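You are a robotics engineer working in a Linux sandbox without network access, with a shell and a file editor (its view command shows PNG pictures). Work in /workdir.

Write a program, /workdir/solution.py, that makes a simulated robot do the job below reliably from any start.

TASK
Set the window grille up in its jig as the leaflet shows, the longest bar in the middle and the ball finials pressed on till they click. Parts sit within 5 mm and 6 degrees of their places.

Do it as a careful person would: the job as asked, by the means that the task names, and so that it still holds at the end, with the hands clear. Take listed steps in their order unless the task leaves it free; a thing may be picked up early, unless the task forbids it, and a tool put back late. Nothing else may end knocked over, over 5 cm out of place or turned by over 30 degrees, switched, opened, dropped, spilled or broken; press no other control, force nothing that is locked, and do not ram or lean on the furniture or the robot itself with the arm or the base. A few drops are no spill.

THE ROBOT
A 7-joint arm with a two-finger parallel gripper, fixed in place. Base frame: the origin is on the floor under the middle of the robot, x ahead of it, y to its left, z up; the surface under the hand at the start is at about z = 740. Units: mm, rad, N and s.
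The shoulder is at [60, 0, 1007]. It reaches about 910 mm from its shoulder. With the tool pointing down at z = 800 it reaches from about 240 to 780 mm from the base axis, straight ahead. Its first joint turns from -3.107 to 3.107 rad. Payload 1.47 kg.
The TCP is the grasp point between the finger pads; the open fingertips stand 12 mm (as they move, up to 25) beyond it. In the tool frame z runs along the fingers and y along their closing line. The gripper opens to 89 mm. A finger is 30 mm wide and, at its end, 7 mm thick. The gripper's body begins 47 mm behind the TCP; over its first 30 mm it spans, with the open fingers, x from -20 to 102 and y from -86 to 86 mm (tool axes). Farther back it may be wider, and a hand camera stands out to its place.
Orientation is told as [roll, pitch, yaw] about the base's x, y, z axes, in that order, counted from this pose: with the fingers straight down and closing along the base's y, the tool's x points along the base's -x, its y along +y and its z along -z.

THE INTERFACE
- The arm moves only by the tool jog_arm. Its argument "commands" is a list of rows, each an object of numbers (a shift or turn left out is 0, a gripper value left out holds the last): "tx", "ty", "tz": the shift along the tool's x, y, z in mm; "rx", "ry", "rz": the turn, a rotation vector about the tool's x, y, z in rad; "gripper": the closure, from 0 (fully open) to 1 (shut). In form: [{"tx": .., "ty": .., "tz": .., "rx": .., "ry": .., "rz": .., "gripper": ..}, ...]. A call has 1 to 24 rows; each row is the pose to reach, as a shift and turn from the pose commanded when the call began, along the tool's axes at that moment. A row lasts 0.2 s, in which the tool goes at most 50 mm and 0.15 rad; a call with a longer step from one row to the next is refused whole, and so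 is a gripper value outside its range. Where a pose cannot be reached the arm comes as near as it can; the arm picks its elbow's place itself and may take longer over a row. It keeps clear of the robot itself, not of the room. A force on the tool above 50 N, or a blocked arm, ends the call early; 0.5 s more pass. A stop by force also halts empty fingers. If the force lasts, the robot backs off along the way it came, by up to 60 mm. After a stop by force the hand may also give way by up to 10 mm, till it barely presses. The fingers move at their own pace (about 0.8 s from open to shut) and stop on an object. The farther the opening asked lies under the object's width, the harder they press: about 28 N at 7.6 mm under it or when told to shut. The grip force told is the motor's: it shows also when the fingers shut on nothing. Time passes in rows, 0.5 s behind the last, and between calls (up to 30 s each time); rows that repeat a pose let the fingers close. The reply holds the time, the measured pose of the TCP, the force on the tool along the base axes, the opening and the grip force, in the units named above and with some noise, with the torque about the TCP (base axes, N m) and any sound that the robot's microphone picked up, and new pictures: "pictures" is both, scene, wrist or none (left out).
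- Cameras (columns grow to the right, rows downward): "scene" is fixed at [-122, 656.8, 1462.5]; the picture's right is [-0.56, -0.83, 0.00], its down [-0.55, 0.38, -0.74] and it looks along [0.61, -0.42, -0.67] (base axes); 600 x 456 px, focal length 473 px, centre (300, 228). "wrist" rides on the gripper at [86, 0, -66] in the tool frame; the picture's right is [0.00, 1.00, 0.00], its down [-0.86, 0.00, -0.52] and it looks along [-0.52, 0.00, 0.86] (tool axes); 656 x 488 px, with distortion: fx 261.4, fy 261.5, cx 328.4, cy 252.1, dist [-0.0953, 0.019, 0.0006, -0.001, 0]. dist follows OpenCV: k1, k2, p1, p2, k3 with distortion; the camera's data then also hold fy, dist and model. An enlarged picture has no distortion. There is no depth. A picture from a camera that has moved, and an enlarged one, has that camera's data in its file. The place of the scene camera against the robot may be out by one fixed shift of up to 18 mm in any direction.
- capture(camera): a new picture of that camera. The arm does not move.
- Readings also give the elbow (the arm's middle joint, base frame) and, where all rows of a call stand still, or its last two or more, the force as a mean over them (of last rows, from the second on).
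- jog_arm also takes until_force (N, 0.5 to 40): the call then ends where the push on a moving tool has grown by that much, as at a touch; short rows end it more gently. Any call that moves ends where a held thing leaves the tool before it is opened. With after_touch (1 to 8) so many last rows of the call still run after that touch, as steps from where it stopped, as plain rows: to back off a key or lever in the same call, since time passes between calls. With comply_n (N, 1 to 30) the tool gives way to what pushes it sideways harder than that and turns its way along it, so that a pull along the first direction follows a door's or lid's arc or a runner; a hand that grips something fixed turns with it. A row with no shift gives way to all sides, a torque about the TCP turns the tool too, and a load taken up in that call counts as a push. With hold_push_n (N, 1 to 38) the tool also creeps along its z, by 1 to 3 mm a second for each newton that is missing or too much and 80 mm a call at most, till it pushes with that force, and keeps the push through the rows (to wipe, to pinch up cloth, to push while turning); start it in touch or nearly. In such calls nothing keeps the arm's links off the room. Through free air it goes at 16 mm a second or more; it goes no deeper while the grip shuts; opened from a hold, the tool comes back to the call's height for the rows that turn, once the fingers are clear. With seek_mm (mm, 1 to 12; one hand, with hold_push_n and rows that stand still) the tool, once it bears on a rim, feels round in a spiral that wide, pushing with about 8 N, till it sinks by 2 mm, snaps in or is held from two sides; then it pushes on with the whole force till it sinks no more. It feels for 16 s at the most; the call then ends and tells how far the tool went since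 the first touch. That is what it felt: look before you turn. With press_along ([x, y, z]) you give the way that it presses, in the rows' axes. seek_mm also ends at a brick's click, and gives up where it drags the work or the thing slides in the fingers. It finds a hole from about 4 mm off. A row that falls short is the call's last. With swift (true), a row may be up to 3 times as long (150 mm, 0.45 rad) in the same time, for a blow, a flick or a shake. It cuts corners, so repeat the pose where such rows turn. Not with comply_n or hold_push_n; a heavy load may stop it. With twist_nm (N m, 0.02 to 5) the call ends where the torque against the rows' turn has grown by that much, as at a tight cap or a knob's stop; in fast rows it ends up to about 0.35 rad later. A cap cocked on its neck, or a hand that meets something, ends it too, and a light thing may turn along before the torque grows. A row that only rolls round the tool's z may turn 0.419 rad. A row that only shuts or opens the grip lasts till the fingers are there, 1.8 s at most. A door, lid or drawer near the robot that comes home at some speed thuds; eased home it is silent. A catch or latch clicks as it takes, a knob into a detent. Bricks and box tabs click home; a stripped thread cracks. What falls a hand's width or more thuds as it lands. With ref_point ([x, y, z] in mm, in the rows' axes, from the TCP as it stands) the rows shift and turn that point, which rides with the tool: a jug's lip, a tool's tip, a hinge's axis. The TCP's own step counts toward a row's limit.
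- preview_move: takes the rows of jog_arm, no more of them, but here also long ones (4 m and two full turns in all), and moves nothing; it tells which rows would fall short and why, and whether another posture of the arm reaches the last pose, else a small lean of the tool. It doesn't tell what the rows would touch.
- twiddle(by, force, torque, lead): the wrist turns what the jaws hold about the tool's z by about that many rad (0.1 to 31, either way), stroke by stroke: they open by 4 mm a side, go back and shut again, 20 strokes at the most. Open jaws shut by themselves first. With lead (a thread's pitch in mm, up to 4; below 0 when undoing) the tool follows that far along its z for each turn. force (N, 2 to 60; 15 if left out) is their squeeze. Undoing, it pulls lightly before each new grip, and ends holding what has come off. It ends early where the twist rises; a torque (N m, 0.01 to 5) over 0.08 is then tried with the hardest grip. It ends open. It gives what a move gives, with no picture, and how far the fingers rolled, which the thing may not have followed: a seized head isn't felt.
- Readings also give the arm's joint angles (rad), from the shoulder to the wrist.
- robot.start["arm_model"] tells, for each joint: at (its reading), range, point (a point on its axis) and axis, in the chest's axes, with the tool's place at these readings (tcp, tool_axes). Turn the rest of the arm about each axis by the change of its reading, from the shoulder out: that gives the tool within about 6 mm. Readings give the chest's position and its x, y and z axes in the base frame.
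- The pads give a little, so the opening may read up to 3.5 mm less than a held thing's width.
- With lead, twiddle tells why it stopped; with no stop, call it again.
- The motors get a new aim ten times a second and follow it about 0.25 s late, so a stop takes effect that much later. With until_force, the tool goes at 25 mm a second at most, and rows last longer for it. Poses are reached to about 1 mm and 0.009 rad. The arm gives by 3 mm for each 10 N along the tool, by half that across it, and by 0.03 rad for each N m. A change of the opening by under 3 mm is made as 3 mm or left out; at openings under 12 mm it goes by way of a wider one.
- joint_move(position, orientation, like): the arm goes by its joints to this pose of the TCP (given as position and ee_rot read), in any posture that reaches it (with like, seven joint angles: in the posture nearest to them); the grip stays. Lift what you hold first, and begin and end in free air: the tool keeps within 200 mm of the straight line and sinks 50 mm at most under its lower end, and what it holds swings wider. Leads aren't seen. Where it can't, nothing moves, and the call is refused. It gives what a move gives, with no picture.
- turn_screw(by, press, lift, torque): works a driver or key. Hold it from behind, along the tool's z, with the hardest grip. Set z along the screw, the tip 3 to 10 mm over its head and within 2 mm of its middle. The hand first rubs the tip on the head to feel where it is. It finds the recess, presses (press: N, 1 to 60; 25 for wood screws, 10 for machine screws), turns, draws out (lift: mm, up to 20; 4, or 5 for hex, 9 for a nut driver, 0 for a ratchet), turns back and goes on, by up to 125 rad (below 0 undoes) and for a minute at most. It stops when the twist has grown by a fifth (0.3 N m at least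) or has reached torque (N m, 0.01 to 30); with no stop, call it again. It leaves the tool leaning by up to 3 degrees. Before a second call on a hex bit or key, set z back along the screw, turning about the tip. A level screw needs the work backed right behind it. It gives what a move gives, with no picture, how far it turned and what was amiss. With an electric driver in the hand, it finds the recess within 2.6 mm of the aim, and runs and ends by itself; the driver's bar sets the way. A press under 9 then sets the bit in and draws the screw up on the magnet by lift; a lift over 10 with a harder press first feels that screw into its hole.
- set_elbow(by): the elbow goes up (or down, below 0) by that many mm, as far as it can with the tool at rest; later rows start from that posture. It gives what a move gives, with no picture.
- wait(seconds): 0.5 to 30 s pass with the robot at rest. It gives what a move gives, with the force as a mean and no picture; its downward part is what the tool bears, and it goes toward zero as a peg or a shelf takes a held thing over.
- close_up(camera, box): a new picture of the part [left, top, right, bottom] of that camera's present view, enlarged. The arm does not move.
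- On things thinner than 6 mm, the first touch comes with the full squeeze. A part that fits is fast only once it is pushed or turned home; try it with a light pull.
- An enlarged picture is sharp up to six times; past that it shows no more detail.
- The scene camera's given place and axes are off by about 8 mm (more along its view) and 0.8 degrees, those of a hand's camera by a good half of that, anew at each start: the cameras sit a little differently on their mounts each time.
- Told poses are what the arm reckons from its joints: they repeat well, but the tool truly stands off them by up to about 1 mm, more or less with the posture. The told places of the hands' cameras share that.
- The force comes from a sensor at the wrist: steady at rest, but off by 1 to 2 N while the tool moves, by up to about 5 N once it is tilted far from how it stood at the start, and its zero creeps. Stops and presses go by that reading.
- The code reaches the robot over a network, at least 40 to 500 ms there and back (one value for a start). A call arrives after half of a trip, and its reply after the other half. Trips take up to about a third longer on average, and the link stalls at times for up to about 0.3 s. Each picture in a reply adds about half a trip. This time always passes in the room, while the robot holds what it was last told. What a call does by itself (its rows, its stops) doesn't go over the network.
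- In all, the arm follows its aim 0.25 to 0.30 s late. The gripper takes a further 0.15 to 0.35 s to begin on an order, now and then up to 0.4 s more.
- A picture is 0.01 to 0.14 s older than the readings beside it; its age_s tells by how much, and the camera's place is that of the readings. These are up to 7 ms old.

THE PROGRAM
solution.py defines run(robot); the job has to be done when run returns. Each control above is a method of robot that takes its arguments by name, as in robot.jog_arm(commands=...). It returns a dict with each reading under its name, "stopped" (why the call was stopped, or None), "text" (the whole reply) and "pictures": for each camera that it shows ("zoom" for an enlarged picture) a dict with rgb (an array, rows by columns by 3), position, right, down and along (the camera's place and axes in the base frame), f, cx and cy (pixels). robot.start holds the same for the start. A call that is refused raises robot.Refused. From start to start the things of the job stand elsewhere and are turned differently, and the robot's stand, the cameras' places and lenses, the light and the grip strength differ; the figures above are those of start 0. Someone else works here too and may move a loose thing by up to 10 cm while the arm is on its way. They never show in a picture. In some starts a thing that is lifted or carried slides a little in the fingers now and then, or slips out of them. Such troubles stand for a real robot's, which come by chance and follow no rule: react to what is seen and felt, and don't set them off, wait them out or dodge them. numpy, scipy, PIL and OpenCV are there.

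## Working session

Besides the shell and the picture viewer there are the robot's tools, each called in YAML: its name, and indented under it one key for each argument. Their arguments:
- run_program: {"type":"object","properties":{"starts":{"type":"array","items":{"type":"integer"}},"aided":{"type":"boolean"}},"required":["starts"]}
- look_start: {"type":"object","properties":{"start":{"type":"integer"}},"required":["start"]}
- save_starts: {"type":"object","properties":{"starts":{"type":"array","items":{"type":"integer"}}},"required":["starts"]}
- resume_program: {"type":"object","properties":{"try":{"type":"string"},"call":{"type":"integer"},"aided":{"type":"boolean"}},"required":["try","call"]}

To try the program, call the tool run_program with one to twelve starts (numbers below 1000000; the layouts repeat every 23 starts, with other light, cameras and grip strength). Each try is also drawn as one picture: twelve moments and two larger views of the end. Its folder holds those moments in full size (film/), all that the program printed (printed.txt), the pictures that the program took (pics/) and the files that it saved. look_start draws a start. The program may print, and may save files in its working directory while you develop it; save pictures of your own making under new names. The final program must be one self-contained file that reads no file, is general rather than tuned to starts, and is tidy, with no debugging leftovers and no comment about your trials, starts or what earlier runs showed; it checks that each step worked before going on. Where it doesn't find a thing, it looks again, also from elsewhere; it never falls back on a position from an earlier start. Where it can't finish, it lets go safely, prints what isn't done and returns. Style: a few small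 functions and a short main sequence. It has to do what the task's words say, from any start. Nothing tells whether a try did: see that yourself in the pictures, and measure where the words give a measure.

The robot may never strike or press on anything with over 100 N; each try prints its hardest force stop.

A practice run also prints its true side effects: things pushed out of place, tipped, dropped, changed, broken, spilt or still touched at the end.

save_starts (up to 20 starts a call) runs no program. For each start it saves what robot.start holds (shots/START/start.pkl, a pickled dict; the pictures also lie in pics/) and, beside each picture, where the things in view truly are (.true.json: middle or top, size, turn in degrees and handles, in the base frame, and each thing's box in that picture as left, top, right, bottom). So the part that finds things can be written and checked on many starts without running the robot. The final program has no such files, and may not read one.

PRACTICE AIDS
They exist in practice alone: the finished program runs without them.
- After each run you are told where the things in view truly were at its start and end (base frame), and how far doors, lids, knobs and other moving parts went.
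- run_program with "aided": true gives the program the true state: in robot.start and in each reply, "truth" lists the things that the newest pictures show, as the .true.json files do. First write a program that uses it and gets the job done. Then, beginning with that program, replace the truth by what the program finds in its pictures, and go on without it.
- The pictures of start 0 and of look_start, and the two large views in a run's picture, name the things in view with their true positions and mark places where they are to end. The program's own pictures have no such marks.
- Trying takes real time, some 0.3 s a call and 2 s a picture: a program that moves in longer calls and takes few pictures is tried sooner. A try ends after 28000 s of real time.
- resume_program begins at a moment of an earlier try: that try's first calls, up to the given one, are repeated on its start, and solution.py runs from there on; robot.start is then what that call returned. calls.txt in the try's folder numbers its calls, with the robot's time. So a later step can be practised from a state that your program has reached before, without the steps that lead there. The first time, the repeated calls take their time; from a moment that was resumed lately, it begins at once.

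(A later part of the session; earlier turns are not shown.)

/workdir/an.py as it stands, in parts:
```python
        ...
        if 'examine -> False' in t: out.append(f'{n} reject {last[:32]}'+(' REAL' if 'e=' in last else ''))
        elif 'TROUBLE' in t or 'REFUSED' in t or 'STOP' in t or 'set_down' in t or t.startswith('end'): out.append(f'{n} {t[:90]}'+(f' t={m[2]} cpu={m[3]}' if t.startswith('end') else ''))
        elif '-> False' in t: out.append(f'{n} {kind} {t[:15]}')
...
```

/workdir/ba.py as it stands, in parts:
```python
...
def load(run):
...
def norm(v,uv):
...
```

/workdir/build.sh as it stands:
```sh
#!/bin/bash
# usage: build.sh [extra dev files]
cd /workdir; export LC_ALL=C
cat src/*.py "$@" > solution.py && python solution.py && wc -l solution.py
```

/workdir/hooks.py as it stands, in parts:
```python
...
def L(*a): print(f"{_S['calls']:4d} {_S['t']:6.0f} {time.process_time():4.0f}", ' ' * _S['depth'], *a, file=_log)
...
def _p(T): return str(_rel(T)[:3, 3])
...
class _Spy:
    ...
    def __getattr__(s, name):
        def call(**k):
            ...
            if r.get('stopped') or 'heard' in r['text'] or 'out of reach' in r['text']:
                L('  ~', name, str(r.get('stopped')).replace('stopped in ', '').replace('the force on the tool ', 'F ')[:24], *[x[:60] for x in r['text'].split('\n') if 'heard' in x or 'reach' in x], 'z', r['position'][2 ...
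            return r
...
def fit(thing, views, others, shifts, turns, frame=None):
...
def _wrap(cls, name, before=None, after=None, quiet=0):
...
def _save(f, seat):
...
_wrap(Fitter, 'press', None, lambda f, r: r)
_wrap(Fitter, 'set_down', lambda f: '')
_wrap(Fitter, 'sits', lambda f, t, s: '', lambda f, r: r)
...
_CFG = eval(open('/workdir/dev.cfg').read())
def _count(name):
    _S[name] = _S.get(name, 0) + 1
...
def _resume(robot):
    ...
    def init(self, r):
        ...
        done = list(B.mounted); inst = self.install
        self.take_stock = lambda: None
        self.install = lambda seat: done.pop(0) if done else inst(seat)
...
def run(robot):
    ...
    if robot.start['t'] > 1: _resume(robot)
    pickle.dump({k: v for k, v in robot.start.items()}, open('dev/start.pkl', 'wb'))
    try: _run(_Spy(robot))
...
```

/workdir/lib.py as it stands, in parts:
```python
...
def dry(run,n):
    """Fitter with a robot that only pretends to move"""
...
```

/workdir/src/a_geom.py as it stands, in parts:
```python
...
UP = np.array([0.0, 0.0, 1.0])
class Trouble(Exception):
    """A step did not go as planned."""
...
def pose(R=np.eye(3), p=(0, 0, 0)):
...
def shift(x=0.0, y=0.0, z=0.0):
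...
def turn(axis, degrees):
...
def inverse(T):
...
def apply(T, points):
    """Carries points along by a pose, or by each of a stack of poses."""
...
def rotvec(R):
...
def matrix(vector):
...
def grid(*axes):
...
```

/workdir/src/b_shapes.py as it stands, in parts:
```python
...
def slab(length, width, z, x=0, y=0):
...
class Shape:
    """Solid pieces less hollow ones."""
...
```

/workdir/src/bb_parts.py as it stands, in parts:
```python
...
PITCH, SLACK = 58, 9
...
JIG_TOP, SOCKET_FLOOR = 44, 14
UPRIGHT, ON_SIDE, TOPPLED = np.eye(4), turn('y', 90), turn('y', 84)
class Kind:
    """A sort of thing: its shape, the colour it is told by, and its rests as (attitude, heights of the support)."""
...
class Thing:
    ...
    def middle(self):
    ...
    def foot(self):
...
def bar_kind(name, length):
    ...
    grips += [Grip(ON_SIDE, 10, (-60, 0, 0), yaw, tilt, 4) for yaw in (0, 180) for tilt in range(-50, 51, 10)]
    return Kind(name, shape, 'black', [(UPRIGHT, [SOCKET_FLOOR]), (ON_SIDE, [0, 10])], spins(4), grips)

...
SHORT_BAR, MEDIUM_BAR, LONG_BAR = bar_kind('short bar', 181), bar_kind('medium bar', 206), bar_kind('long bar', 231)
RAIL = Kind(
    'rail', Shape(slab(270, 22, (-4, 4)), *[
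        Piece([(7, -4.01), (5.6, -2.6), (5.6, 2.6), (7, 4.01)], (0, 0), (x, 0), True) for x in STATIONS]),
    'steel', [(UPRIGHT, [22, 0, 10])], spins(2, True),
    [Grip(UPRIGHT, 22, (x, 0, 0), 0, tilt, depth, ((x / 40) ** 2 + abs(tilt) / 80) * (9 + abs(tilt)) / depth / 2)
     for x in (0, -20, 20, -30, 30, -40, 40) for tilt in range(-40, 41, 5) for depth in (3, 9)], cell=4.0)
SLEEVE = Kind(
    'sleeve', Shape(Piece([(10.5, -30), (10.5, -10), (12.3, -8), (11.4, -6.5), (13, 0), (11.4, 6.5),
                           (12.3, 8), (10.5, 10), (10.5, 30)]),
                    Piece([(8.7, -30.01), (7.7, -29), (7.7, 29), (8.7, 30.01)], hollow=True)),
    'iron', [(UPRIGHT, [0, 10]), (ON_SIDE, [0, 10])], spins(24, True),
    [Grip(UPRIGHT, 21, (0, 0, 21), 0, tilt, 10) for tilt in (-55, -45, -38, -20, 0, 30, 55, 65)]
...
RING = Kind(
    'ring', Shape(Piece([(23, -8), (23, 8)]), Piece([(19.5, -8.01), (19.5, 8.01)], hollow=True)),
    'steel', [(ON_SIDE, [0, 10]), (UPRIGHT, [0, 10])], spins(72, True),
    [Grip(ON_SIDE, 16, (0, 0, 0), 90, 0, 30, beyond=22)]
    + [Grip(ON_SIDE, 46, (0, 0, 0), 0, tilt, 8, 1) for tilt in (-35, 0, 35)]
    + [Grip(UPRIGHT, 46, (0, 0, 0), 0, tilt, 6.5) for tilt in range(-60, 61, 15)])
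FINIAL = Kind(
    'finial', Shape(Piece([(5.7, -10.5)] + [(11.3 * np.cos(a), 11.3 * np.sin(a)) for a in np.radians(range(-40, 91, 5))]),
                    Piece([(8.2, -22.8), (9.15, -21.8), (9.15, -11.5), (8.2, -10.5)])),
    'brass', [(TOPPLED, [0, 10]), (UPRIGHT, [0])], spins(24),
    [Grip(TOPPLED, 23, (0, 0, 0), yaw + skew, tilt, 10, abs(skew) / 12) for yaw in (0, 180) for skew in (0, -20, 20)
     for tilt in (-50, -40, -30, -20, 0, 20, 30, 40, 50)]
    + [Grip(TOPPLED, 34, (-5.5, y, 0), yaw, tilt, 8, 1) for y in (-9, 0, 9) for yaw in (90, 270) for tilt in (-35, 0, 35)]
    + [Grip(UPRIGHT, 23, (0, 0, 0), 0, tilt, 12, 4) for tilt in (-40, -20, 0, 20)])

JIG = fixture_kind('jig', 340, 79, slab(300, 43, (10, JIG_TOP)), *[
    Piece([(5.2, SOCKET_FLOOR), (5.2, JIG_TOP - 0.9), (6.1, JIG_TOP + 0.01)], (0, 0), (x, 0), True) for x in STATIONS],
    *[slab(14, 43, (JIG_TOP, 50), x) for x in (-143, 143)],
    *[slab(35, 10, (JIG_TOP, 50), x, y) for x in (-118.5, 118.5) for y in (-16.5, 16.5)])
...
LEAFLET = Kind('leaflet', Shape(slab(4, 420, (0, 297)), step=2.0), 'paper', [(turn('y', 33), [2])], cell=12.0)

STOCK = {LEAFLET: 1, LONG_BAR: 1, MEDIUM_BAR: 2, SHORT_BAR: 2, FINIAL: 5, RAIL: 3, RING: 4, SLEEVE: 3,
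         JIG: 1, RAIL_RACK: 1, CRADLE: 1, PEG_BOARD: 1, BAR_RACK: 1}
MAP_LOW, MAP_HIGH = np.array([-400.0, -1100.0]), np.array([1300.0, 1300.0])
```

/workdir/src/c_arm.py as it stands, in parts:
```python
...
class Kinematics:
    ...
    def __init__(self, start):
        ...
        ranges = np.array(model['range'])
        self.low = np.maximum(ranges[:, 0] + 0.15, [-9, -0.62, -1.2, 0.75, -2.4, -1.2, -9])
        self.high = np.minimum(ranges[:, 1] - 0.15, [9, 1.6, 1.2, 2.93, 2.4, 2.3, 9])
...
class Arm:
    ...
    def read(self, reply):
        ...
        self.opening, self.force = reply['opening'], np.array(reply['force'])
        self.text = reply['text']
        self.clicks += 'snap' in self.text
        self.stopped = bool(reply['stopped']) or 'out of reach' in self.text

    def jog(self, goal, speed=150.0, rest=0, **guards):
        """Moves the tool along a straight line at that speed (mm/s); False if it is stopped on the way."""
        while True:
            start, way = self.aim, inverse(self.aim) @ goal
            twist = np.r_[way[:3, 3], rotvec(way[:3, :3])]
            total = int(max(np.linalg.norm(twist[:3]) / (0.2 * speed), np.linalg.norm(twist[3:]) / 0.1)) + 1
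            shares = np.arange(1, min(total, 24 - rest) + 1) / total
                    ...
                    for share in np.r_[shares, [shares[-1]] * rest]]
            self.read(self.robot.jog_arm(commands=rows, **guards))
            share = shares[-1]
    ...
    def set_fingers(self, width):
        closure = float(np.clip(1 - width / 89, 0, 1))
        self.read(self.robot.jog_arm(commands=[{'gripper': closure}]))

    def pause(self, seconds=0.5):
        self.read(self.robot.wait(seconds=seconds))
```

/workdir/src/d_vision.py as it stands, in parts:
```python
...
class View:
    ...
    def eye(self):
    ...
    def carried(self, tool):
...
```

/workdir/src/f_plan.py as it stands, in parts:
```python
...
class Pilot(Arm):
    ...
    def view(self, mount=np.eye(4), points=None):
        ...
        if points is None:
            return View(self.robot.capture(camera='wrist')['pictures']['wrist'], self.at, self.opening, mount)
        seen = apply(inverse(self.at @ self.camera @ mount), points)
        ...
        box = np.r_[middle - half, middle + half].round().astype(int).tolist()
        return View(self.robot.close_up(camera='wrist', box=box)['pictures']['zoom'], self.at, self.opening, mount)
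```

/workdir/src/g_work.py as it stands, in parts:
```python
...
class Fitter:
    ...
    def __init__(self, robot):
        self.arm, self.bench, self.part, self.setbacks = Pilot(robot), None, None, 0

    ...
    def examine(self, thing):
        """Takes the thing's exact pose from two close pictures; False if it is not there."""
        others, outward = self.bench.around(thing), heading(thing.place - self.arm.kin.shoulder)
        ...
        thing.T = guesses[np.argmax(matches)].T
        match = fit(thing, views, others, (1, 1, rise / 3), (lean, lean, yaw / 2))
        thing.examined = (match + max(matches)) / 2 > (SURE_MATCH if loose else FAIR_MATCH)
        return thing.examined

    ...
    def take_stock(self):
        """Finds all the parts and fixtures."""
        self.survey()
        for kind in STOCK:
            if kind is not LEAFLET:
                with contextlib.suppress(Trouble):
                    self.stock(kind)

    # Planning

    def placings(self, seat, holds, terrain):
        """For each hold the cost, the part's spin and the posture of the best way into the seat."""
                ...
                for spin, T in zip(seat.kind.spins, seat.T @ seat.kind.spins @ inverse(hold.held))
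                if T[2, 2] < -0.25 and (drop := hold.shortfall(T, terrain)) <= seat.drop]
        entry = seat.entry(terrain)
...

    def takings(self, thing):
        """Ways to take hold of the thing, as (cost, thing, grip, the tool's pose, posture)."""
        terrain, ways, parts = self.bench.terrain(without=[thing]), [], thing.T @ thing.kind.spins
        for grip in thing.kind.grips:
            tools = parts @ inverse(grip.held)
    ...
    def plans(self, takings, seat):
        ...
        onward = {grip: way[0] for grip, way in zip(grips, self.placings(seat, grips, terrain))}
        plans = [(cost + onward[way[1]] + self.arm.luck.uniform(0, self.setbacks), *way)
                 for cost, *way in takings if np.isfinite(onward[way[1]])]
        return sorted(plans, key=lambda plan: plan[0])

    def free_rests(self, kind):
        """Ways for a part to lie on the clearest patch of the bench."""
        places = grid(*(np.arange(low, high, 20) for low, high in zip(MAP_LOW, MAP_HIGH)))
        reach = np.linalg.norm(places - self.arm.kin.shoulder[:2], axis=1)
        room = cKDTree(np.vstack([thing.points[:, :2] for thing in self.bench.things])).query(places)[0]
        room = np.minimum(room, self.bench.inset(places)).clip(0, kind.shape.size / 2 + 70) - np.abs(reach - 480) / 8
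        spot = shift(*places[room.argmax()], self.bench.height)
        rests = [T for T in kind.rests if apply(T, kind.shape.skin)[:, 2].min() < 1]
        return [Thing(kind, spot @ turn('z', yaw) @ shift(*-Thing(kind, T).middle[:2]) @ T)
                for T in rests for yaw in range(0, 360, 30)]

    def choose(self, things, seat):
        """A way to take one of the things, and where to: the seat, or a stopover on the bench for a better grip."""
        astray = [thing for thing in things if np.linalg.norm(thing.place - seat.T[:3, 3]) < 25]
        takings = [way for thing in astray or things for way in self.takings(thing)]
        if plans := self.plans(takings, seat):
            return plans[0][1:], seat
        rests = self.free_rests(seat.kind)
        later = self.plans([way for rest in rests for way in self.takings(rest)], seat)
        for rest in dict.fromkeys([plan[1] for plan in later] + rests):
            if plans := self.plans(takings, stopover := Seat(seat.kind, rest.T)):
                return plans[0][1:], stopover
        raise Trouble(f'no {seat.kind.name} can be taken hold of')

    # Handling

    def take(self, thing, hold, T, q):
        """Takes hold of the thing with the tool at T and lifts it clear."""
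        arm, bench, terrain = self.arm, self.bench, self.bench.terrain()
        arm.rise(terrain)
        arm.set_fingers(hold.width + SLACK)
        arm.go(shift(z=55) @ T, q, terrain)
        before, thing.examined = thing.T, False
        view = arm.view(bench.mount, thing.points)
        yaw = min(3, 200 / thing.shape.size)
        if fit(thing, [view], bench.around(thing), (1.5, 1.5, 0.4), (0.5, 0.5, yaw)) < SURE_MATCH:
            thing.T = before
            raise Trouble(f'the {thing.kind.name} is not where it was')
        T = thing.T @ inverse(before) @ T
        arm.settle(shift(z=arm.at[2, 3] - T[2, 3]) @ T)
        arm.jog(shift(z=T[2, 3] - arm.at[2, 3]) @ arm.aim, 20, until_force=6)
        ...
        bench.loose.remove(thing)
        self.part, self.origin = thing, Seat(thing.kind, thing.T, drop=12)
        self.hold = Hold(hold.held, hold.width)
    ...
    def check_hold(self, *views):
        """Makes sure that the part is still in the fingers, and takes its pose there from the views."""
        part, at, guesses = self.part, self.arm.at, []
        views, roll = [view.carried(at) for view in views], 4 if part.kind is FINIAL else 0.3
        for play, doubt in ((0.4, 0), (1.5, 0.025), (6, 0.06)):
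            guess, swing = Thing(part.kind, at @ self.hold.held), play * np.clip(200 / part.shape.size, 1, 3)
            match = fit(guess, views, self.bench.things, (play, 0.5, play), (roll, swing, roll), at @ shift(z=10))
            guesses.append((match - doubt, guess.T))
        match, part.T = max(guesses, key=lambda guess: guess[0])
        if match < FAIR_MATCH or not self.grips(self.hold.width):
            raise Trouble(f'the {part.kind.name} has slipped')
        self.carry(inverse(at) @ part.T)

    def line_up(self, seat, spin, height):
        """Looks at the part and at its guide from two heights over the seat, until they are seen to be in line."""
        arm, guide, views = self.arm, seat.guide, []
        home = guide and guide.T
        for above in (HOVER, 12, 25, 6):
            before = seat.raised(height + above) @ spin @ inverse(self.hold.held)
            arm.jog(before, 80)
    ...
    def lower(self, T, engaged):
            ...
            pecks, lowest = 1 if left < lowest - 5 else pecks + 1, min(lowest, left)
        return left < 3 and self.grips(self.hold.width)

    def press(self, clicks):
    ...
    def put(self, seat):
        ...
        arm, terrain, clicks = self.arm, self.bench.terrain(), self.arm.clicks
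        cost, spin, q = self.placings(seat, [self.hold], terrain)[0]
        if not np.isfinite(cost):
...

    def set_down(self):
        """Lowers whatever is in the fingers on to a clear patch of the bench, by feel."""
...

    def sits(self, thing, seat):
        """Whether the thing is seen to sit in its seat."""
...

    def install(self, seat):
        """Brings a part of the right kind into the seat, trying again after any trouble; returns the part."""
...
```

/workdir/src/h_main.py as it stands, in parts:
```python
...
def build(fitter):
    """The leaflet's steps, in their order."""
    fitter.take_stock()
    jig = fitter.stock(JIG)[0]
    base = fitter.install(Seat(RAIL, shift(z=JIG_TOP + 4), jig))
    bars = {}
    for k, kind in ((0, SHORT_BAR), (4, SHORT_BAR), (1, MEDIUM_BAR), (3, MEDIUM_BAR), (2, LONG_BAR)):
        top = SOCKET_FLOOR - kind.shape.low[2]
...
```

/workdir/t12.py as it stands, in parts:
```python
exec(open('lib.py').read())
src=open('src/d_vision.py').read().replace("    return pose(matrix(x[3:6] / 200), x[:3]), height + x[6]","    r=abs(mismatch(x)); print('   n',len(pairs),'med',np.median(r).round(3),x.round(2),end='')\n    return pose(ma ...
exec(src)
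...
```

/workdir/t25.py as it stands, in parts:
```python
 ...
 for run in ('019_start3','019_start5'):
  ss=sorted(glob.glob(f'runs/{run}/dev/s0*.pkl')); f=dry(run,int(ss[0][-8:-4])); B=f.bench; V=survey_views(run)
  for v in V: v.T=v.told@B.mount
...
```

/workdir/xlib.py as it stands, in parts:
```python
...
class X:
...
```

```bash
cd /workdir && python - <<'EOF'
def edit(path, *pairs):
    s=open(path).read()
    for a,b in pairs:
        assert s.count(a)==1,(path,a[:60],s.count(a))
        s=s.replace(a,b)
    open(path,'w').write(s)
def between(path,a,b):
    s=open(path).read(); i=s.index(a); return s[i:s.index(b,i)] if b else s[i:]

edit('src/c_arm.py',
("[-9, -0.62, -1.2, 0.75,","[-9, -0.62, -1.2, 0.65,"),
("""        self.text = reply['text']
        self.clicks += 'snap' in self.text
        self.stopped = bool(reply['stopped']) or 'out of reach' in self.text
""","""        self.text = reply['text']
        self.clicks += 'snap' in self.text
        self.stopped = bool(reply['stopped']) or 'out of reach' in self.text

    def call(self, control, **arguments):
        try:
            return getattr(self.robot, control)(**arguments)
        except self.robot.Refused as refusal:
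            raise Trouble(f'the robot refused a call ({refusal})') from None
"""),
("self.read(self.robot.jog_arm(commands=rows, **guards))","self.read(self.call('jog_arm', commands=rows, **guards))"),
("""self.read(self.robot.jog_arm(commands=[{'gripper': closure}]))
""","""self.read(self.call('jog_arm', commands=[{'gripper': closure}]))

    def seek(self):
        \"\"\"Feels round under a light downward push until what is held sinks.\"\"\"
        down = -self.at[2, :3]
        self.read(self.call('jog_arm', commands=[{'tz': 0.0}] * 4, hold_push_n=10, seek_mm=5, press_along=down.tolist()))
        self.aim = self.at
"""),
("self.read(self.robot.wait(seconds=seconds))","self.read(self.call('wait', seconds=seconds))"))
edit('src/f_plan.py',
("self.robot.capture(camera='wrist')","self.call('capture', camera='wrist')"),
("self.robot.close_up(camera='wrist', box=box)","self.call('close_up', camera='wrist', box=box)"))
edit('src/bb_parts.py',
("\nSTOCK = {","GRILLE = Kind('grille', Shape(slab(270, 26, (JIG_TOP, 245))), 'black', [])\n\nSTOCK = {"),
("for yaw in (90, 270) for tilt in (-35, 0, 35)]","for yaw in (90, 270)\n       for tilt in (-35, 0, 35, 55)]"),
("[(UPRIGHT, [SOCKET_FLOOR]), (ON_SIDE, [0, 10])]","[(UPRIGHT, [SOCKET_FLOOR]), (ON_SIDE, [0, 10])]"))
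s=open('src/d_vision.py').read()
s=s.rstrip('\n')+'''


def sunk(thing, others, floor):
    """The share of the thing that would lie inside the bench or a fixture."""
    points = thing.points + 1.2 * UP
    inside = [other.shape.holds(apply(inverse(other.T), points)) for other in others if other.kind.colour == 'pale']
    return np.any(inside + [points[:, 2] < floor], 0).mean()


def search(thing, views, others, floor):
    """Tries poses at random round that of a part which may lie askew, and keeps one that matches clearly better."""
    luck, shape = np.random.default_rng(0), thing.shape
    centre = shift(*(shape.low + shape.high) / 2)
    play = np.minimum(20 / np.linalg.norm((shape.high - shape.low) * (1 - np.eye(3)), axis=1), 0.35)

    def merit(guess):
        match = fit(guess, views, others, (1, 1, 1), np.degrees(play) / 6, guess.T @ centre)
        return match - sunk(guess, others, floor)

    best = merit(Thing(thing.kind, thing.T)) + 0.04
    for wild in (1.6, 0.8, 0.4) * 7:
        jolt = pose(matrix(luck.normal(0, wild * play)), luck.normal(0, 3 * wild, 3))
        guess = Thing(thing.kind, thing.T @ centre @ jolt @ inverse(centre))
        fit(guess, views, others, (3, 3, 3), np.degrees(play) / 2, guess.T @ centre)
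        if (value := merit(guess)) > best:
            best, thing.T = value, guess.T
'''
open('src/d_vision.py','w').write(s)

G='src/g_work.py'
edit(G,
("self.arm, self.bench, self.part, self.setbacks = Pilot(robot), None, None, 0",
 "self.arm, self.bench, self.part = Pilot(robot), None, None\n        self.setbacks, self.urgent = 0, []"),
("""        match = fit(thing, views, others, (1, 1, rise / 3), (lean, lean, yaw / 2))
        thing.examined = (match + max(matches)) / 2 > (SURE_MATCH if loose else FAIR_MATCH)
""","""        if loose:
            search(thing, views, others, self.bench.height)
        match = fit(thing, views, others, (1, 1, rise / 3), (lean, lean, yaw / 2))
        thing.examined = match > (SURE_MATCH if loose else FAIR_MATCH)
"""),
("def placings(self, seat, holds, terrain):","def placings(self, seat, holds, terrain, slack=0.0):"),
("<= seat.drop]","<= seat.drop + slack]"),
("""    def takings(self, thing):
        \"\"\"Ways to take hold of the thing, as (cost, thing, grip, the tool's pose, posture).\"\"\"
        terrain, ways, parts = self.bench.terrain(without=[thing]), [], thing.T @ thing.kind.spins
""","""    def takings(self, thing, more=(), without=()):
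        \"\"\"Ways to take hold of the thing, as (cost, thing, grip, the tool's pose, posture).\"\"\"
        terrain, ways, parts = self.bench.terrain(more, [thing, *without]), [], thing.T @ thing.kind.spins
"""),
("""        plans = [(cost + onward[way[1]] + self.arm.luck.uniform(0, self.setbacks), *way)
                 for cost, *way in takings if np.isfinite(onward[way[1]])]
""","""        plans = [(cost + onward[way[1]] + self.arm.luck.uniform(0, self.setbacks) - 5 * (way[0] in self.urgent), *way)
                 for cost, *way in takings if np.isfinite(onward[way[1]])]
"""),
(between(G,"    def free_rests(","    # Handling"),'''    def free_rests(self, kind):
        """Ways for a part to lie on the clearest patches of the bench that are not behind the jig, best first."""
        bench, shoulder, terrain = self.bench, self.arm.kin.shoulder[:2], self.bench.terrain()
        shade = [shoulder + (thing.points[:, :2] - shoulder) * far for thing in bench.fixtures if thing.kind is JIG
                 for far in (1.15, 1.3, 1.45)]
        places = grid(*(np.arange(low, high, 20) for low, high in zip(MAP_LOW, MAP_HIGH)))
        room = cKDTree(np.vstack(shade + [thing.points[:, :2] for thing in bench.things])).query(places)[0]
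        room = np.minimum(room, bench.inset(places)).clip(0, kind.shape.size / 2 + 70)
        merit, rests = room - np.abs(np.linalg.norm(places - shoulder, axis=1) - 480) / 6, []
        for _ in range(4):
            place = places[merit.argmax()]
            merit[np.linalg.norm(places - place, axis=1) < 90] = -np.inf
            rests += [Thing(kind, shift(*place, bench.height) @ turn('z', yaw) @ shift(*-Thing(kind, T).middle[:2]) @ T)
                      for T in kind.rests if Thing(kind, T).foot[2] < 1 for yaw in range(0, 360, 30)]
        return [rest for rest in rests if terrain.depths(rest.points + UP)[:, 3].max() < 0
                and bench.inset(rest.points).min() > 25]

    def stopover(self, takings, rests):
        """The best of the takings that bring the part to the first of these rests that it can get to, and its seat."""
        for rest in rests:
            if plans := self.plans(takings, seat := Seat(rest.kind, rest.T)):
                return plans[0][1:], seat
        raise Trouble('a part cannot be taken hold of')

    def choose(self, things, seat):
        """A way to take one of the things, and where to: the seat, or a stopover on the bench for a better grip."""
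        astray = [thing for thing in things if np.linalg.norm(thing.place - seat.T[:3, 3]) < 25]
        takings = [way for thing in astray or things for way in self.takings(thing)]
        if plans := self.plans(takings, seat):
            return plans[0][1:], seat
        rests = self.free_rests(seat.kind) if takings else []
        later = self.plans([way for rest in rests[:24] for way in self.takings(rest)], seat)
        return self.stopover(takings, dict.fromkeys([plan[1] for plan in later] + rests))

    def find_urgent(self):
        """Notes the parts that can be got at now, but hardly once the bars stand in the jig."""
        bars = [thing for thing in self.bench.loose if thing.kind.colour == 'black']
        grille = [Thing(GRILLE, self.stock(JIG)[0].T)]
        self.urgent = [thing for thing in self.bench.loose if thing not in bars
                       and (later := len(self.takings(thing, grille, bars))) < 4 and len(self.takings(thing)) > later]

'''),
("self.part, self.origin = thing, Seat(thing.kind, thing.T, drop=12)","self.part, self.origin, self.taken_at = thing, Seat(thing.kind, thing.T, drop=12), (T, q)"),
(between(G,"        part, at, guesses = self.part","    def line_up("),'''        part, at, guesses = self.part, self.arm.at, []
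        views, roll, pads = [view.carried(at) for view in views], 4 if part.kind is FINIAL else 0.3, at @ shift(z=14)
        swung = [(5, 0.1, angle) for angle in range(-90, 91, 10)]
        for play, doubt, angle in [(0.4, 0, 0), (1.5, 0.025, 0), (6, 0.06, 0)] + swung:
            if not self.grips(self.hold.width) or (angle and max(guess[0] for guess in guesses) > SURE_MATCH + 0.07):
                break
            guess = Thing(part.kind, pads @ turn('y', angle) @ inverse(pads) @ at @ self.hold.held)
            swing = play * np.clip(200 / part.shape.size, 1, 3)
            match = fit(guess, views, self.bench.things, (play, 0.5, play), (roll, swing, roll), pads)
            guesses.append((match - doubt, guess.T))
        match, T = max(guesses, key=lambda guess: guess[0], default=(0, None))
        if match < FAIR_MATCH:
            raise Trouble(f'the {part.kind.name} has slipped')
        part.T = T
        self.carry(inverse(at) @ T)

'''),
("""        return left < 3 and self.grips(self.hold.width)
""","""        if left >= 3 and self.part.kind is FINIAL and self.grips(self.hold.width):
            arm.seek()
        return arm.at[2, 3] - T[2, 3] < 3 and self.grips(self.hold.width)
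"""),
("self.placings(seat, [self.hold], terrain)[0]","self.placings(seat, [self.hold], terrain, 2)[0]"),
(between(G,"    def set_down(","    def sits("),'''    def lay_down(self):
        """Lays the held part on a clear patch of the bench."""
        terrain = self.bench.terrain()
        for rest in self.free_rests(self.part.kind):
            if np.isfinite(self.placings(seat := Seat(rest.kind, rest.T, drop=10), [self.hold], terrain)[0][0]):
                return self.put(seat)

    def feel_down(self):
        """Lowers a part that hangs askew in the fingers to where it was taken, by feel."""
        arm, terrain, (T, q) = self.arm, self.bench.terrain(), self.taken_at
        arm.load = np.vstack([apply(turn('y', angle), arm.load[::6]) for angle in range(-90, 91, 15)])
        arm.go(shift(z=max(terrain.headroom(apply(T, arm.points)), 0)) @ T, q, terrain)
        arm.jog(shift(z=3) @ T, 25, until_force=6)
        self.let_go(self.origin.T)

    def recover(self):
        """Frees the hand after trouble: a part that is still held goes back where it came from, or on the bench."""
        for way_out in (lambda: self.put(self.origin), self.lay_down, self.feel_down):
            self.arm.pause()
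            if self.part and self.arm.opening > 5:
                with contextlib.suppress(Trouble):
                    self.arm.rise(self.bench.terrain())
                    way_out()
        if self.part:
            self.arm.set_fingers(self.hold.width + 2 * SLACK)
        self.part, self.arm.load = None, np.zeros((0, 3))

    @contextlib.contextmanager
    def attempt(self):
        """Guards a try: after trouble the hand is freed, and after repeated trouble all is looked for anew."""
        try:
            yield
        except Trouble as trouble:
            print(f'Trying again: {trouble}.')
            self.recover()
            self.setbacks += 1
            if self.setbacks % 3 == 0:
                self.bench.mistakes += [thing for thing in self.bench.loose if not thing.examined]
                self.bench.loose.clear()

'''),
(between(G,"    def install(",None),'''    def make_room(self):
        """Moves the parts that the grille would wall in to the open bench."""
        self.setbacks = 0
        for _ in range(8):
            with self.attempt():
                self.take_stock()
                if not self.urgent:
                    return
                thing = self.urgent[self.setbacks % len(self.urgent)]
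                way, seat = self.stopover(self.takings(thing), self.free_rests(thing.kind))
                self.take(*way)
                self.put(seat)

    def install(self, seat):
        """Brings a part of the right kind into the seat, trying again after any trouble; returns the part."""
        self.setbacks = 0
        for _ in range(12):
            with self.attempt():
                (thing, *way), goal = self.choose(self.stock(seat.kind), seat)
                self.take(thing, *way)
                self.put(goal)
                if goal is seat and self.sits(thing, seat):
                    self.bench.loose.remove(thing)
                    self.bench.mounted.append(thing)
                    return thing
        raise Trouble(f'a {seat.kind.name} could not be set in its place')
'''),
("""        \"\"\"Finds all the parts and fixtures.\"\"\"
        self.survey()
        for kind in STOCK:
            if kind is not LEAFLET:
                with contextlib.suppress(Trouble):
                    self.stock(kind)
""","""        \"\"\"Finds all the parts and fixtures.\"\"\"
        for kind in STOCK:
            if kind is not LEAFLET:
                with contextlib.suppress(Trouble):
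                    self.stock(kind)
        self.find_urgent()
"""))
edit('src/h_main.py',("    fitter.take_stock()\n","    fitter.survey()\n    fitter.take_stock()\n"),("    bars = {}\n","    fitter.make_room()\n    bars = {}\n"))
edit('hooks.py',
("_wrap(Fitter, 'set_down', lambda f: '')","""_wrap(Fitter, 'lay_down', lambda f: '')
_wrap(Fitter, 'feel_down', lambda f: '')
_wrap(Arm, 'seek', lambda a: '')
_wrap(Fitter, 'find_urgent', None, lambda f, r: [(t.kind.name, _p(t.T)) for t in f.urgent])
_search = search
def search(thing, *a):
    T0 = thing.T; _S['quiet'] += 1; _search(thing, *a); _S['quiet'] -= 1
    if thing.T is not T0: L('search moved', thing.kind.name, thing.place - T0[:3, 3], np.degrees(rotvec(T0[:3, :3].T @ thing.T[:3, :3])))"""),
("self.take_stock = lambda: None","""self.take_stock = lambda: None; self.make_room = lambda: None; sv = self.survey
        def first(): self.survey = sv
        self.survey = first"""),
("def _count(name):","""_START = int(os.getcwd().split('start')[-1].split('/')[0]) if 'start' in os.getcwd() else -1
_luck = np.random.default_rng(_START + 100 + _CFG.get('seed', 0))
_tk = Fitter.take
def _take(f, *a):
    _tk(f, *a)
    if _luck.random() < _CFG.get('drop', {}).get(_START, 0):
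        L('DROP', f.part.kind.name); f.arm.set_fingers(f.hold.width + 25); f.arm.pause(); f.arm.set_fingers(0); raise Trouble('dropped for a test')
Fitter.take = _take
def _droptest(f):
    f.survey(); f.take_stock(); jig = f.stock(JIG)[0]
    for kind in [RAIL, SHORT_BAR, RAIL, MEDIUM_BAR, SLEEVE, RAIL, LONG_BAR, RING, SHORT_BAR, FINIAL, RAIL, MEDIUM_BAR]:
        f.setbacks = 0; _save(f, Seat(kind, jig.T))
        for k in range(5):
            with f.attempt():
                things = f.stock(kind)
                if k == 0: old = list(things); _CFG['drop'][_START] = 1; thing = things[_luck.integers(len(things))]; old.remove(thing)
                else: _CFG['drop'][_START] = 0; thing = ([t for t in things if t not in old] or things)[0]
                way, seat = f.stopover(f.takings(thing), f.free_rests(kind)); f.take(*way)
                if kind is RAIL or k == 0: f.put(f.origin if _luck.random() < 0.5 else seat)
                else: f.put(seat)
                L('RECOVERED', kind.name, k); break
        else: L('STOP not recovered', kind.name)
if _START in _CFG.get('droptest', ()): build = _droptest
def _count(name):"""))
EOF
python - <<'EOF'
s=open('/workdir/an.py').read()
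s=s.replace("hold#(\\d+) m=(\\d+)/(\\d+)/(\\d+) d=","hold#(\\d+) m=(\\d+)/(\\d+)/(\\d+)[/\\d]* d=").replace("or 'set_down' in t or","or t.startswith(('lay_down','feel_down','seek','DROP','RECOVERED','find_urgent -> [(')) or")
open('/workdir/an.py','w').write(s)
EOF
cat > t32.py <<'EOF'
from t25 import *
for run in sys.argv[1:]:
  ss=sorted(glob.glob(f'runs/{run}/dev/s0*.pkl')); f=dry(run,int(ss[0][-8:-4])); B=f.bench; V=survey_views(run)
  for v in V: v.T=v.told@B.mount
  B.fixtures=[t for t in B.fixtures if t.kind is not LEAFLET]; B.find(V); t0=time.time(); f.find_urgent(); print(run,[(t.kind.name,t.place.round()) for t in f.urgent],time.time()-t0)
  for t in f.urgent:
    t0=time.time(); R=f.free_rests(t.kind); w,seat=f.stopover(f.takings(t),R); print(len(R),seat.T[:3,3],len(f.takings(Thing(t.kind,seat.T),[Thing(GRILLE,f.stock(JIG)[0].T)])),time.time()-t0)
EOF
export OMP_NUM_THREADS=1; (python t32.py 019_start3 019_start5 > /tmp/a.txt 2>&1 &  python t32.py 019_start1 019_start0  > /tmp/b.txt 2>&1; wait); cat /tmp/a.txt /tmp/b.txt; head -3 runs/019_start0/dev/log.txt; ls runs/019_start0/dev | head -3
```

```text
019_start3 [('rail', array([842.,  92., 765.]))] 8.168805837631226
36 [340.   840.   742.17] 1 2.4800901412963867
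019_start5 [('finial', array([546., 358., 750.])), ('rail', array([807., 128., 766.]))] 8.53179121017456
96 [465.72 140.   751.15] 122 1.7222967147827148
40 [ 20.   660.   743.77] 222 1.9192228317260742
019_start1 [('finial', array([447., 400., 762.])), ('ring', array([368., 498., 763.]))] 7.9938578605651855
96 [305.72 300.   751.31] 120 0.9819011688232422
96 [300.   280.   762.93] 44 0.8596484661102295
019_start0 [('rail', array([841.,  93., 765.]))] 8.228944063186646
32 [ 60.  580.  743.5] 218 1.9845917224884033
   0      0    1  survey 
  51     72   10   best -> leaflet 0.31/0.85 [896. 253. 872.] leaflet 0.34/0.20 [825. 324. 867.]
  51     72   13   best -> long bar 0.85/0.52 [306. 620. 869.] long bar 0.62/0.28 [374. 553. 868.]
f0001.pkl
f0002.pkl
f0003.pkl
```

```bash
cd /workdir && python - <<'EOF'
s=open('src/g_work.py').read()
a="room - np.abs(np.linalg.norm(places - shoulder, axis=1) - 480) / 6, []"
assert a in s
s=s.replace(a,"room - ((np.linalg.norm(places - shoulder, axis=1) - 480) / 20) ** 2, []")
open('src/g_work.py','w').write(s)
s=open('hooks.py').read()
s=s.replace("""_START = int(os.getcwd().split('start')[-1].split('/')[0]) if 'start' in os.getcwd() else -1
_luck = np.random.default_rng(_START + 100 + _CFG.get('seed', 0))
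""","")
s=s.replace("if _START in _CFG.get('droptest', ()): build = _droptest\n","")
s=s.replace("""    pickle.dump({k: v for k, v in robot.start.items()}""","""    global _START, _luck, build
    _START = [k for k in range(12) if np.array_equal(pickle.load(open(f'/workdir/shots/{k}/start.pkl', 'rb'))['pictures']['scene']['position'], robot.start['pictures']['scene']['position'])]
    _START = (_START + [-1])[0]; L('start', _START, os.getcwd()); _luck = np.random.default_rng(_START + 100 + _CFG.get('seed', 0))
    if _START in _CFG.get('droptest', ()): build = _droptest; _CFG.update(survey=40, recover=40)
    pickle.dump({k: v for k, v in robot.start.items()}""")
open('hooks.py','w').write(s)
import pickle
for k in range(12): print(pickle.load(open(f'/workdir/shots/{k}/start.pkl', 'rb'))['pictures']['scene']['position'],end='')
print(pickle.load(open('runs/019_start3/dev/start.pkl','rb'))['pictures']['scene']['position'])
EOF
export OMP_NUM_THREADS=1; python t32.py 019_start3
echo "dict(survey=10, recover=8, droptest=(4,7), drop={})" > dev.cfg; ./build.sh hooks.py; rm -rf runs/*/pics
```

```text
[-122.   656.8 1462.5][ 734.8 -446.9 1479.1][ 106.1 -786.1 1438.3][ 729.3 -699.2 1453.3][-134.8 -623.5 1400.7][  686.4 -1107.3  2130.8][ -263.2 -1146.   1698.5][ 648.  -424.5 1591.8][-394.4  555.9 1439.1][ 227.9  655.7 1598.9][ 185.7 -901.1 1435.1][ 637.3 -599.4 1533.8][ 729.3 -699.2 1453.3]
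019_start3 [('rail', array([842.,  92., 765.]))] 8.015480279922485
6 [ 20.   560.   742.17] 213 1.9382667541503906
1639 solution.py
```

run_program:
  starts: [3,5,2,4,7]
  aided: true

```text
start 3: the program ran to its end; ended at 2411 s after 1225 calls; force stops 0; side effects: none; picture: runs/021_start3/film.png
truly, at the start (base frame, mm): punched rail middle [764.0, 14.0, 766.0], turned -45.0 degrees; punched rail middle [802.0, 51.0, 766.0], turned -46.0 degrees; punched rail middle [841.0, 92.0, 766.0], turned -45.0 degrees; short square bar middle [443.0, 484.0, 844.0], turned -45.0 degrees; medium square bar middle [341.0, 586.0, 857.0], turned -45.0 degrees; long square bar middle [307.0, 619.0, 869.0], turned -45.0 degrees; medium square bar middle [375.0, 552.0, 857.0], turned -45.0 degrees; short square bar middle [409.0, 518.0, 844.0], turned -45.0 degrees; knuckled sleeve middle [147.0, 375.0, 770.0], turned -56.0 degrees; knuckled sleeve middle [635.0, 408.0, 770.0], turned -159.0 degrees; knuckled sleeve middle [390.0, 328.0, 770.0], turned 44.0 degrees; scroll ring middle [140.0, 557.0, 763.0], turned -116.0 degrees; scroll ring middle [396.0, 238.0, 763.0], turned -62.0 degrees; scroll ring middle [242.0, 317.0, 763.0], turned 50.0 degrees; scroll ring middle [382.0, 122.0, 763.0], turned 152.0 degrees; ball finial middle [458.0, 184.0, 750.0], turned 149.0 degrees
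truly, at the end (base frame, mm): punched rail middle [538.0, 255.0, 856.0], turned 135.0 degrees; punched rail middle [538.0, 256.0, 910.0], turned -46.0 degrees; punched rail middle [537.0, 255.0, 788.0], turned 135.0 degrees; short square bar middle [619.0, 173.0, 844.0], turned -135.0 degrees; medium square bar middle [497.0, 296.0, 857.0], turned -135.0 degrees; long square bar middle [538.0, 255.0, 870.0], turned -45.0 degrees; medium square bar middle [578.0, 214.0, 857.0], turned -136.0 degrees; short square bar middle [456.0, 337.0, 845.0], turned -135.0 degrees; knuckled sleeve middle [619.0, 172.0, 822.0], turned 160.0 degrees; knuckled sleeve middle [537.0, 255.0, 822.0], turned -72.0 degrees; knuckled sleeve middle [456.0, 337.0, 822.0], turned -19.0 degrees; scroll ring middle [559.0, 235.0, 883.0], turned 133.0 degrees; scroll ring middle [477.0, 316.0, 883.0], turned -46.0 degrees; scroll ring middle [600.0, 193.0, 883.0], turned -47.0 degrees; scroll ring middle [517.0, 275.0, 883.0], turned -46.0 degrees; ball finial middle [498.0, 297.0, 966.0], turned 76.0 degrees

start 5: the program ran to its end; ended at 2066 s after 1186 calls; force stops 0; side effects: none; picture: runs/021_start5/film.png
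truly, at the start (base frame, mm): punched rail middle [728.0, 50.0, 766.0], turned -45.0 degrees; punched rail middle [767.0, 89.0, 766.0], turned -45.0 degrees; punched rail middle [808.0, 128.0, 766.0], turned -48.0 degrees; short square bar middle [407.0, 519.0, 844.0], turned -45.0 degrees; medium square bar middle [305.0, 621.0, 857.0], turned -45.0 degrees; long square bar middle [271.0, 655.0, 869.0], turned -45.0 degrees; medium square bar middle [339.0, 587.0, 857.0], turned -45.0 degrees; short square bar middle [373.0, 553.0, 844.0], turned -45.0 degrees; knuckled sleeve middle [134.0, 436.0, 770.0], turned -66.0 degrees; knuckled sleeve middle [281.0, 510.0, 770.0], turned 158.0 degrees; knuckled sleeve middle [213.0, 530.0, 770.0], turned -148.0 degrees; scroll ring middle [317.0, 370.0, 763.0], turned -179.0 degrees; scroll ring middle [100.0, 523.0, 763.0], turned 12.0 degrees; scroll ring middle [175.0, 571.0, 763.0], turned 139.0 degrees; scroll ring middle [362.0, 455.0, 763.0], turned 27.0 degrees; ball finial middle [545.0, 352.0, 750.0], turned -35.0 degrees
truly, at the end (base frame, mm): punched rail middle [502.0, 291.0, 856.0], turned 135.0 degrees; punched rail middle [502.0, 290.0, 910.0], turned 135.0 degrees; punched rail middle [502.0, 290.0, 788.0], turned 135.0 degrees; short square bar middle [584.0, 208.0, 844.0], turned -135.0 degrees; medium square bar middle [461.0, 331.0, 857.0], turned -135.0 degrees; long square bar middle [502.0, 290.0, 869.0], turned -44.0 degrees; medium square bar middle [543.0, 249.0, 857.0], turned -135.0 degrees; short square bar middle [420.0, 372.0, 844.0], turned -135.0 degrees; knuckled sleeve middle [503.0, 291.0, 822.0], turned 146.0 degrees; knuckled sleeve middle [584.0, 209.0, 822.0], turned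 -23.0 degrees; knuckled sleeve middle [420.0, 372.0, 822.0], turned 179.0 degrees; scroll ring middle [441.0, 351.0, 883.0], turned 135.0 degrees; scroll ring middle [523.0, 269.0, 883.0], turned -44.0 degrees; scroll ring middle [564.0, 229.0, 883.0], turned -44.0 degrees; scroll ring middle [483.0, 311.0, 883.0], turned 135.0 degrees; ball finial middle [461.0, 331.0, 966.0], turned 136.0 degrees

start 2: the program ran to its end; ended at 2248 s after 1180 calls; force stops 0; side effects: none; picture: runs/021_start2/film.png
truly, at the start (base frame, mm): punched rail middle [443.0, -383.0, 766.0], turned -88.0 degrees; punched rail middle [497.0, -381.0, 766.0], turned -92.0 degrees; punched rail middle [552.0, -381.0, 766.0], turned -92.0 degrees; short square bar middle [555.0, 179.0, 844.0], turned -90.0 degrees; medium square bar middle [555.0, 323.0, 857.0], turned -90.0 degrees; long square bar middle [555.0, 371.0, 869.0], turned -90.0 degrees; medium square bar middle [555.0, 275.0, 857.0], turned -90.0 degrees; short square bar middle [555.0, 227.0, 844.0], turned -90.0 degrees; knuckled sleeve middle [396.0, 206.0, 770.0], turned -97.0 degrees; knuckled sleeve middle [419.0, 312.0, 770.0], turned -104.0 degrees; knuckled sleeve middle [258.0, 197.0, 770.0], turned 114.0 degrees; scroll ring middle [516.0, 105.0, 763.0], turned -115.0 degrees; scroll ring middle [552.0, 438.0, 763.0], turned 150.0 degrees; scroll ring middle [427.0, 279.0, 763.0], turned 98.0 degrees; scroll ring middle [251.0, -202.0, 763.0], turned -170.0 degrees; ball finial middle [291.0, -143.0, 750.0], turned -92.0 degrees
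truly, at the end (base frame, mm): punched rail middle [460.0, -51.0, 910.0], turned -90.0 degrees; punched rail middle [460.0, -51.0, 856.0], turned -90.0 degrees; punched rail middle [460.0, -50.0, 788.0], turned 90.0 degrees; short square bar middle [460.0, -166.0, 844.0], turned 180.0 degrees; medium square bar middle [460.0, 8.0, 857.0], turned 180.0 degrees; long square bar middle [460.0, -50.0, 869.0], turned -90.0 degrees; medium square bar middle [460.0, -108.0, 857.0], turned 180.0 degrees; short square bar middle [460.0, 66.0, 845.0], turned 180.0 degrees; knuckled sleeve middle [460.0, -50.0, 822.0], turned -140.0 degrees; knuckled sleeve middle [460.0, 66.0, 822.0], turned -118.0 degrees; knuckled sleeve middle [461.0, -166.0, 822.0], turned 3.0 degrees; scroll ring middle [461.0, 37.0, 883.0], turned -90.0 degrees; scroll ring middle [460.0, -79.0, 883.0], turned 90.0 degrees; scroll ring middle [460.0, -138.0, 883.0], turned -90.0 degrees; scroll ring middle [462.0, -21.0, 883.0], turned -90.0 degrees; ball finial middle [460.0, -51.0, 991.0], turned -1.0 degrees

start 4: the program ran to its end; ended at 4947 s after 3114 calls; force stops 1, the hardest at 61 N; side effects: none; picture: runs/021_start4/film.png
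truly, at the start (base frame, mm): punched rail middle [500.0, -430.0, 766.0], turned -90.0 degrees; punched rail middle [560.0, -434.0, 766.0], turned -89.0 degrees; punched rail middle [610.0, -430.0, 766.0], turned -90.0 degrees; short square bar middle [605.0, 129.0, 844.0], turned -90.0 degrees; medium square bar middle [605.0, 273.0, 857.0], turned -90.0 degrees; long square bar middle [605.0, 321.0, 869.0], turned -90.0 degrees; medium square bar middle [605.0, 225.0, 857.0], turned -90.0 degrees; short square bar middle [605.0, 177.0, 844.0], turned -90.0 degrees; knuckled sleeve middle [601.0, -14.0, 770.0], turned -37.0 degrees; knuckled sleeve middle [740.0, 55.0, 770.0], turned 67.0 degrees; knuckled sleeve middle [402.0, -92.0, 770.0], turned -21.0 degrees; scroll ring middle [540.0, 102.0, 763.0], turned 94.0 degrees; scroll ring middle [553.0, 233.0, 763.0], turned 78.0 degrees; scroll ring middle [430.0, 51.0, 763.0], turned -71.0 degrees; scroll ring middle [326.0, 313.0, 763.0], turned -140.0 degrees; ball finial middle [637.0, -251.0, 750.0], turned -145.0 degrees
truly, at the end (base frame, mm): punched rail middle [499.0, -429.0, 766.0], turned 90.0 degrees; punched rail middle [480.0, 402.0, 744.0], turned 180.0 degrees; punched rail middle [595.0, -431.0, 773.0], turned 88.0 degrees; short square bar middle [605.0, 129.0, 844.0], turned -90.0 degrees; medium square bar middle [605.0, 273.0, 857.0], turned -90.0 degrees; long square bar middle [605.0, 321.0, 869.0], turned -90.0 degrees; medium square bar middle [605.0, 225.0, 857.0], turned -90.0 degrees; short square bar middle [605.0, 177.0, 844.0], turned -90.0 degrees; knuckled sleeve middle [360.0, 441.0, 770.0], turned -14.0 degrees; knuckled sleeve middle [740.0, 55.0, 770.0], turned 67.0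 degrees; knuckled sleeve middle [402.0, -92.0, 770.0], turned -21.0 degrees; scroll ring middle [540.0, 102.0, 763.0], turned 94.0 degrees; scroll ring middle [553.0, 233.0, 763.0], turned 78.0 degrees; scroll ring middle [428.0, 50.0, 763.0], turned -67.0 degrees; scroll ring middle [449.0, 59.0, 763.0], turned -123.0 degrees; ball finial middle [637.0, -251.0, 750.0], turned -145.0 degrees
Trying again: dropped for a test.
Trying again: a part cannot be taken hold of.
Trying again: a part cannot be taken hold of.
Trying again: a part cannot be taken hold of.
Trying again: a part cannot be taken hold of.
Trying again: a part cannot be taken hold of.
Trying again: dropped for a test.
Trying again: a part cannot be taken hold of.
Trying again: a part cannot be taken hold of.
Trying again: a part cannot be taken hold of.
Trying again: a part cannot be taken hold of.
Trying again: a part cannot be taken hold of.
Trying again: dropped for a test.
Trying again: dropped for a test.
Trying again: a part cannot be taken hold of.
Trying again: a part cannot be taken hold of.
Trying again: a part cannot be taken hold of.
Trying again: a part cannot be taken hold of.
Trying again: a part cannot be taken hold of.
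Trying again: a part cannot be taken hold of.
Trying again: a part cannot be taken hold of.
Trying again: a part cannot be taken hold of.
Trying again: a part cannot be taken hold of.
Trying again: a part cannot be taken hold of.
Trying again: a move was cut short.
Trying again: a part cannot be taken hold of.
Trying again: a part cannot be taken hold of.
Trying again: a part cannot be taken hold of.
Trying again: a part cannot be taken hold of.
Trying again: a part cannot be taken hold of.
Trying again: dropped for a test.
Trying again: dropped for a test.
Trying again: a part cannot be taken hold of.
Trying again: a part cannot be taken hold of.
Trying again: a part cannot be taken hold of.
Trying again: a part cannot be taken hold of.
Trying again: a part cannot be taken hold of.

start 7: the program ran to its end; ended at 4402 s after 2151 calls; force stops 0; side effects: none; picture: runs/021_start7/film.png
truly, at the start (base frame, mm): punched rail middle [658.0, 120.0, 766.0], turned -45.0 degrees; punched rail middle [705.0, 166.0, 766.0], turned -48.0 degrees; punched rail middle [739.0, 207.0, 766.0], turned -45.0 degrees; short square bar middle [336.0, 590.0, 844.0], turned -45.0 degrees; medium square bar middle [235.0, 692.0, 857.0], turned -45.0 degrees; long square bar middle [201.0, 726.0, 869.0], turned -45.0 degrees; medium square bar middle [269.0, 658.0, 857.0], turned -45.0 degrees; short square bar middle [303.0, 624.0, 844.0], turned -45.0 degrees; knuckled sleeve middle [144.0, 392.0, 770.0], turned 93.0 degrees; knuckled sleeve middle [192.0, 510.0, 770.0], turned -121.0 degrees; knuckled sleeve middle [308.0, 238.0, 770.0], turned -120.0 degrees; scroll ring middle [24.0, 526.0, 763.0], turned -30.0 degrees; scroll ring middle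 [71.0, 684.0, 763.0], turned 6.0 degrees; scroll ring middle [276.0, 502.0, 763.0], turned -147.0 degrees; scroll ring middle [375.0, 206.0, 763.0], turned 57.0 degrees; ball finial middle [231.0, 260.0, 750.0], turned -107.0 degrees
truly, at the end (base frame, mm): punched rail middle [641.0, -101.0, 744.0], turned 150.0 degrees; punched rail middle [705.0, 166.0, 766.0], turned -48.0 degrees; punched rail middle [739.0, 208.0, 766.0], turned -44.0 degrees; short square bar middle [336.0, 590.0, 844.0], turned -45.0 degrees; medium square bar middle [235.0, 692.0, 857.0], turned -45.0 degrees; long square bar middle [201.0, 726.0, 869.0], turned -45.0 degrees; medium square bar middle [268.0, 657.0, 857.0], turned -45.0 degrees; short square bar middle [303.0, 624.0, 844.0], turned -45.0 degrees; knuckled sleeve middle [401.0, 221.0, 770.0], turned -16.0 degrees; knuckled sleeve middle [192.0, 510.0, 770.0], turned -121.0 degrees; knuckled sleeve middle [308.0, 238.0, 770.0], turned -120.0 degrees; scroll ring middle [24.0, 526.0, 763.0], turned -30.0 degrees; scroll ring middle [71.0, 684.0, 763.0], turned 6.0 degrees; scroll ring middle [276.0, 502.0, 763.0], turned -147.0 degrees; scroll ring middle [422.0, 224.0, 763.0], turned 90.0 degrees; ball finial middle [231.0, 260.0, 750.0], turned -107.0 degrees
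Trying again: there is no free way for the arm.
Trying again: a part cannot be taken hold of.
Trying again: a part cannot be taken hold of.
Trying again: a part cannot be taken hold of.
Trying again: a part cannot be taken hold of.
Trying again: a part cannot be taken hold of.
Trying again: a part cannot be taken hold of.
Trying again: a part cannot be taken hold of.
Trying again: a part cannot be taken hold of.
Trying again: a part cannot be taken hold of.
Trying again: a part cannot be taken hold of.
Trying again: a part cannot be taken hold of.
Trying again: a part cannot be taken hold of.
Trying again: a part cannot be taken hold of.
Trying again: dropped for a test.
Trying again: dropped for a test.
Trying again: a part cannot be taken hold of.
Trying again: a part cannot be taken hold of.
Trying again: a part cannot be taken hold of.
Trying again: a part cannot be taken hold of.
Trying again: a part cannot be taken hold of.
Trying again: dropped for a test.
Trying again: the fingers do not get round the ring.
Trying again: a part cannot be taken hold of.
Trying again: a part cannot be taken hold of.
Trying again: a part cannot be taken hold of.
Trying again: a part cannot be taken hold of.
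Trying again: a part cannot be taken hold of.
Trying again: dropped for a test.
Trying again: a part cannot be taken hold of.
Trying again: a part cannot be taken hold of.
Trying again: a part cannot be taken hold of.
Trying again: a part cannot be taken hold of.
Trying again: a part cannot be taken hold of.
Trying again: a part cannot be taken hold of.
Trying again: a part cannot be taken hold of.
Trying again: a part cannot be taken hold of.
Trying again: a part cannot be taken hold of.
Trying again: a part cannot be taken hold of.
```

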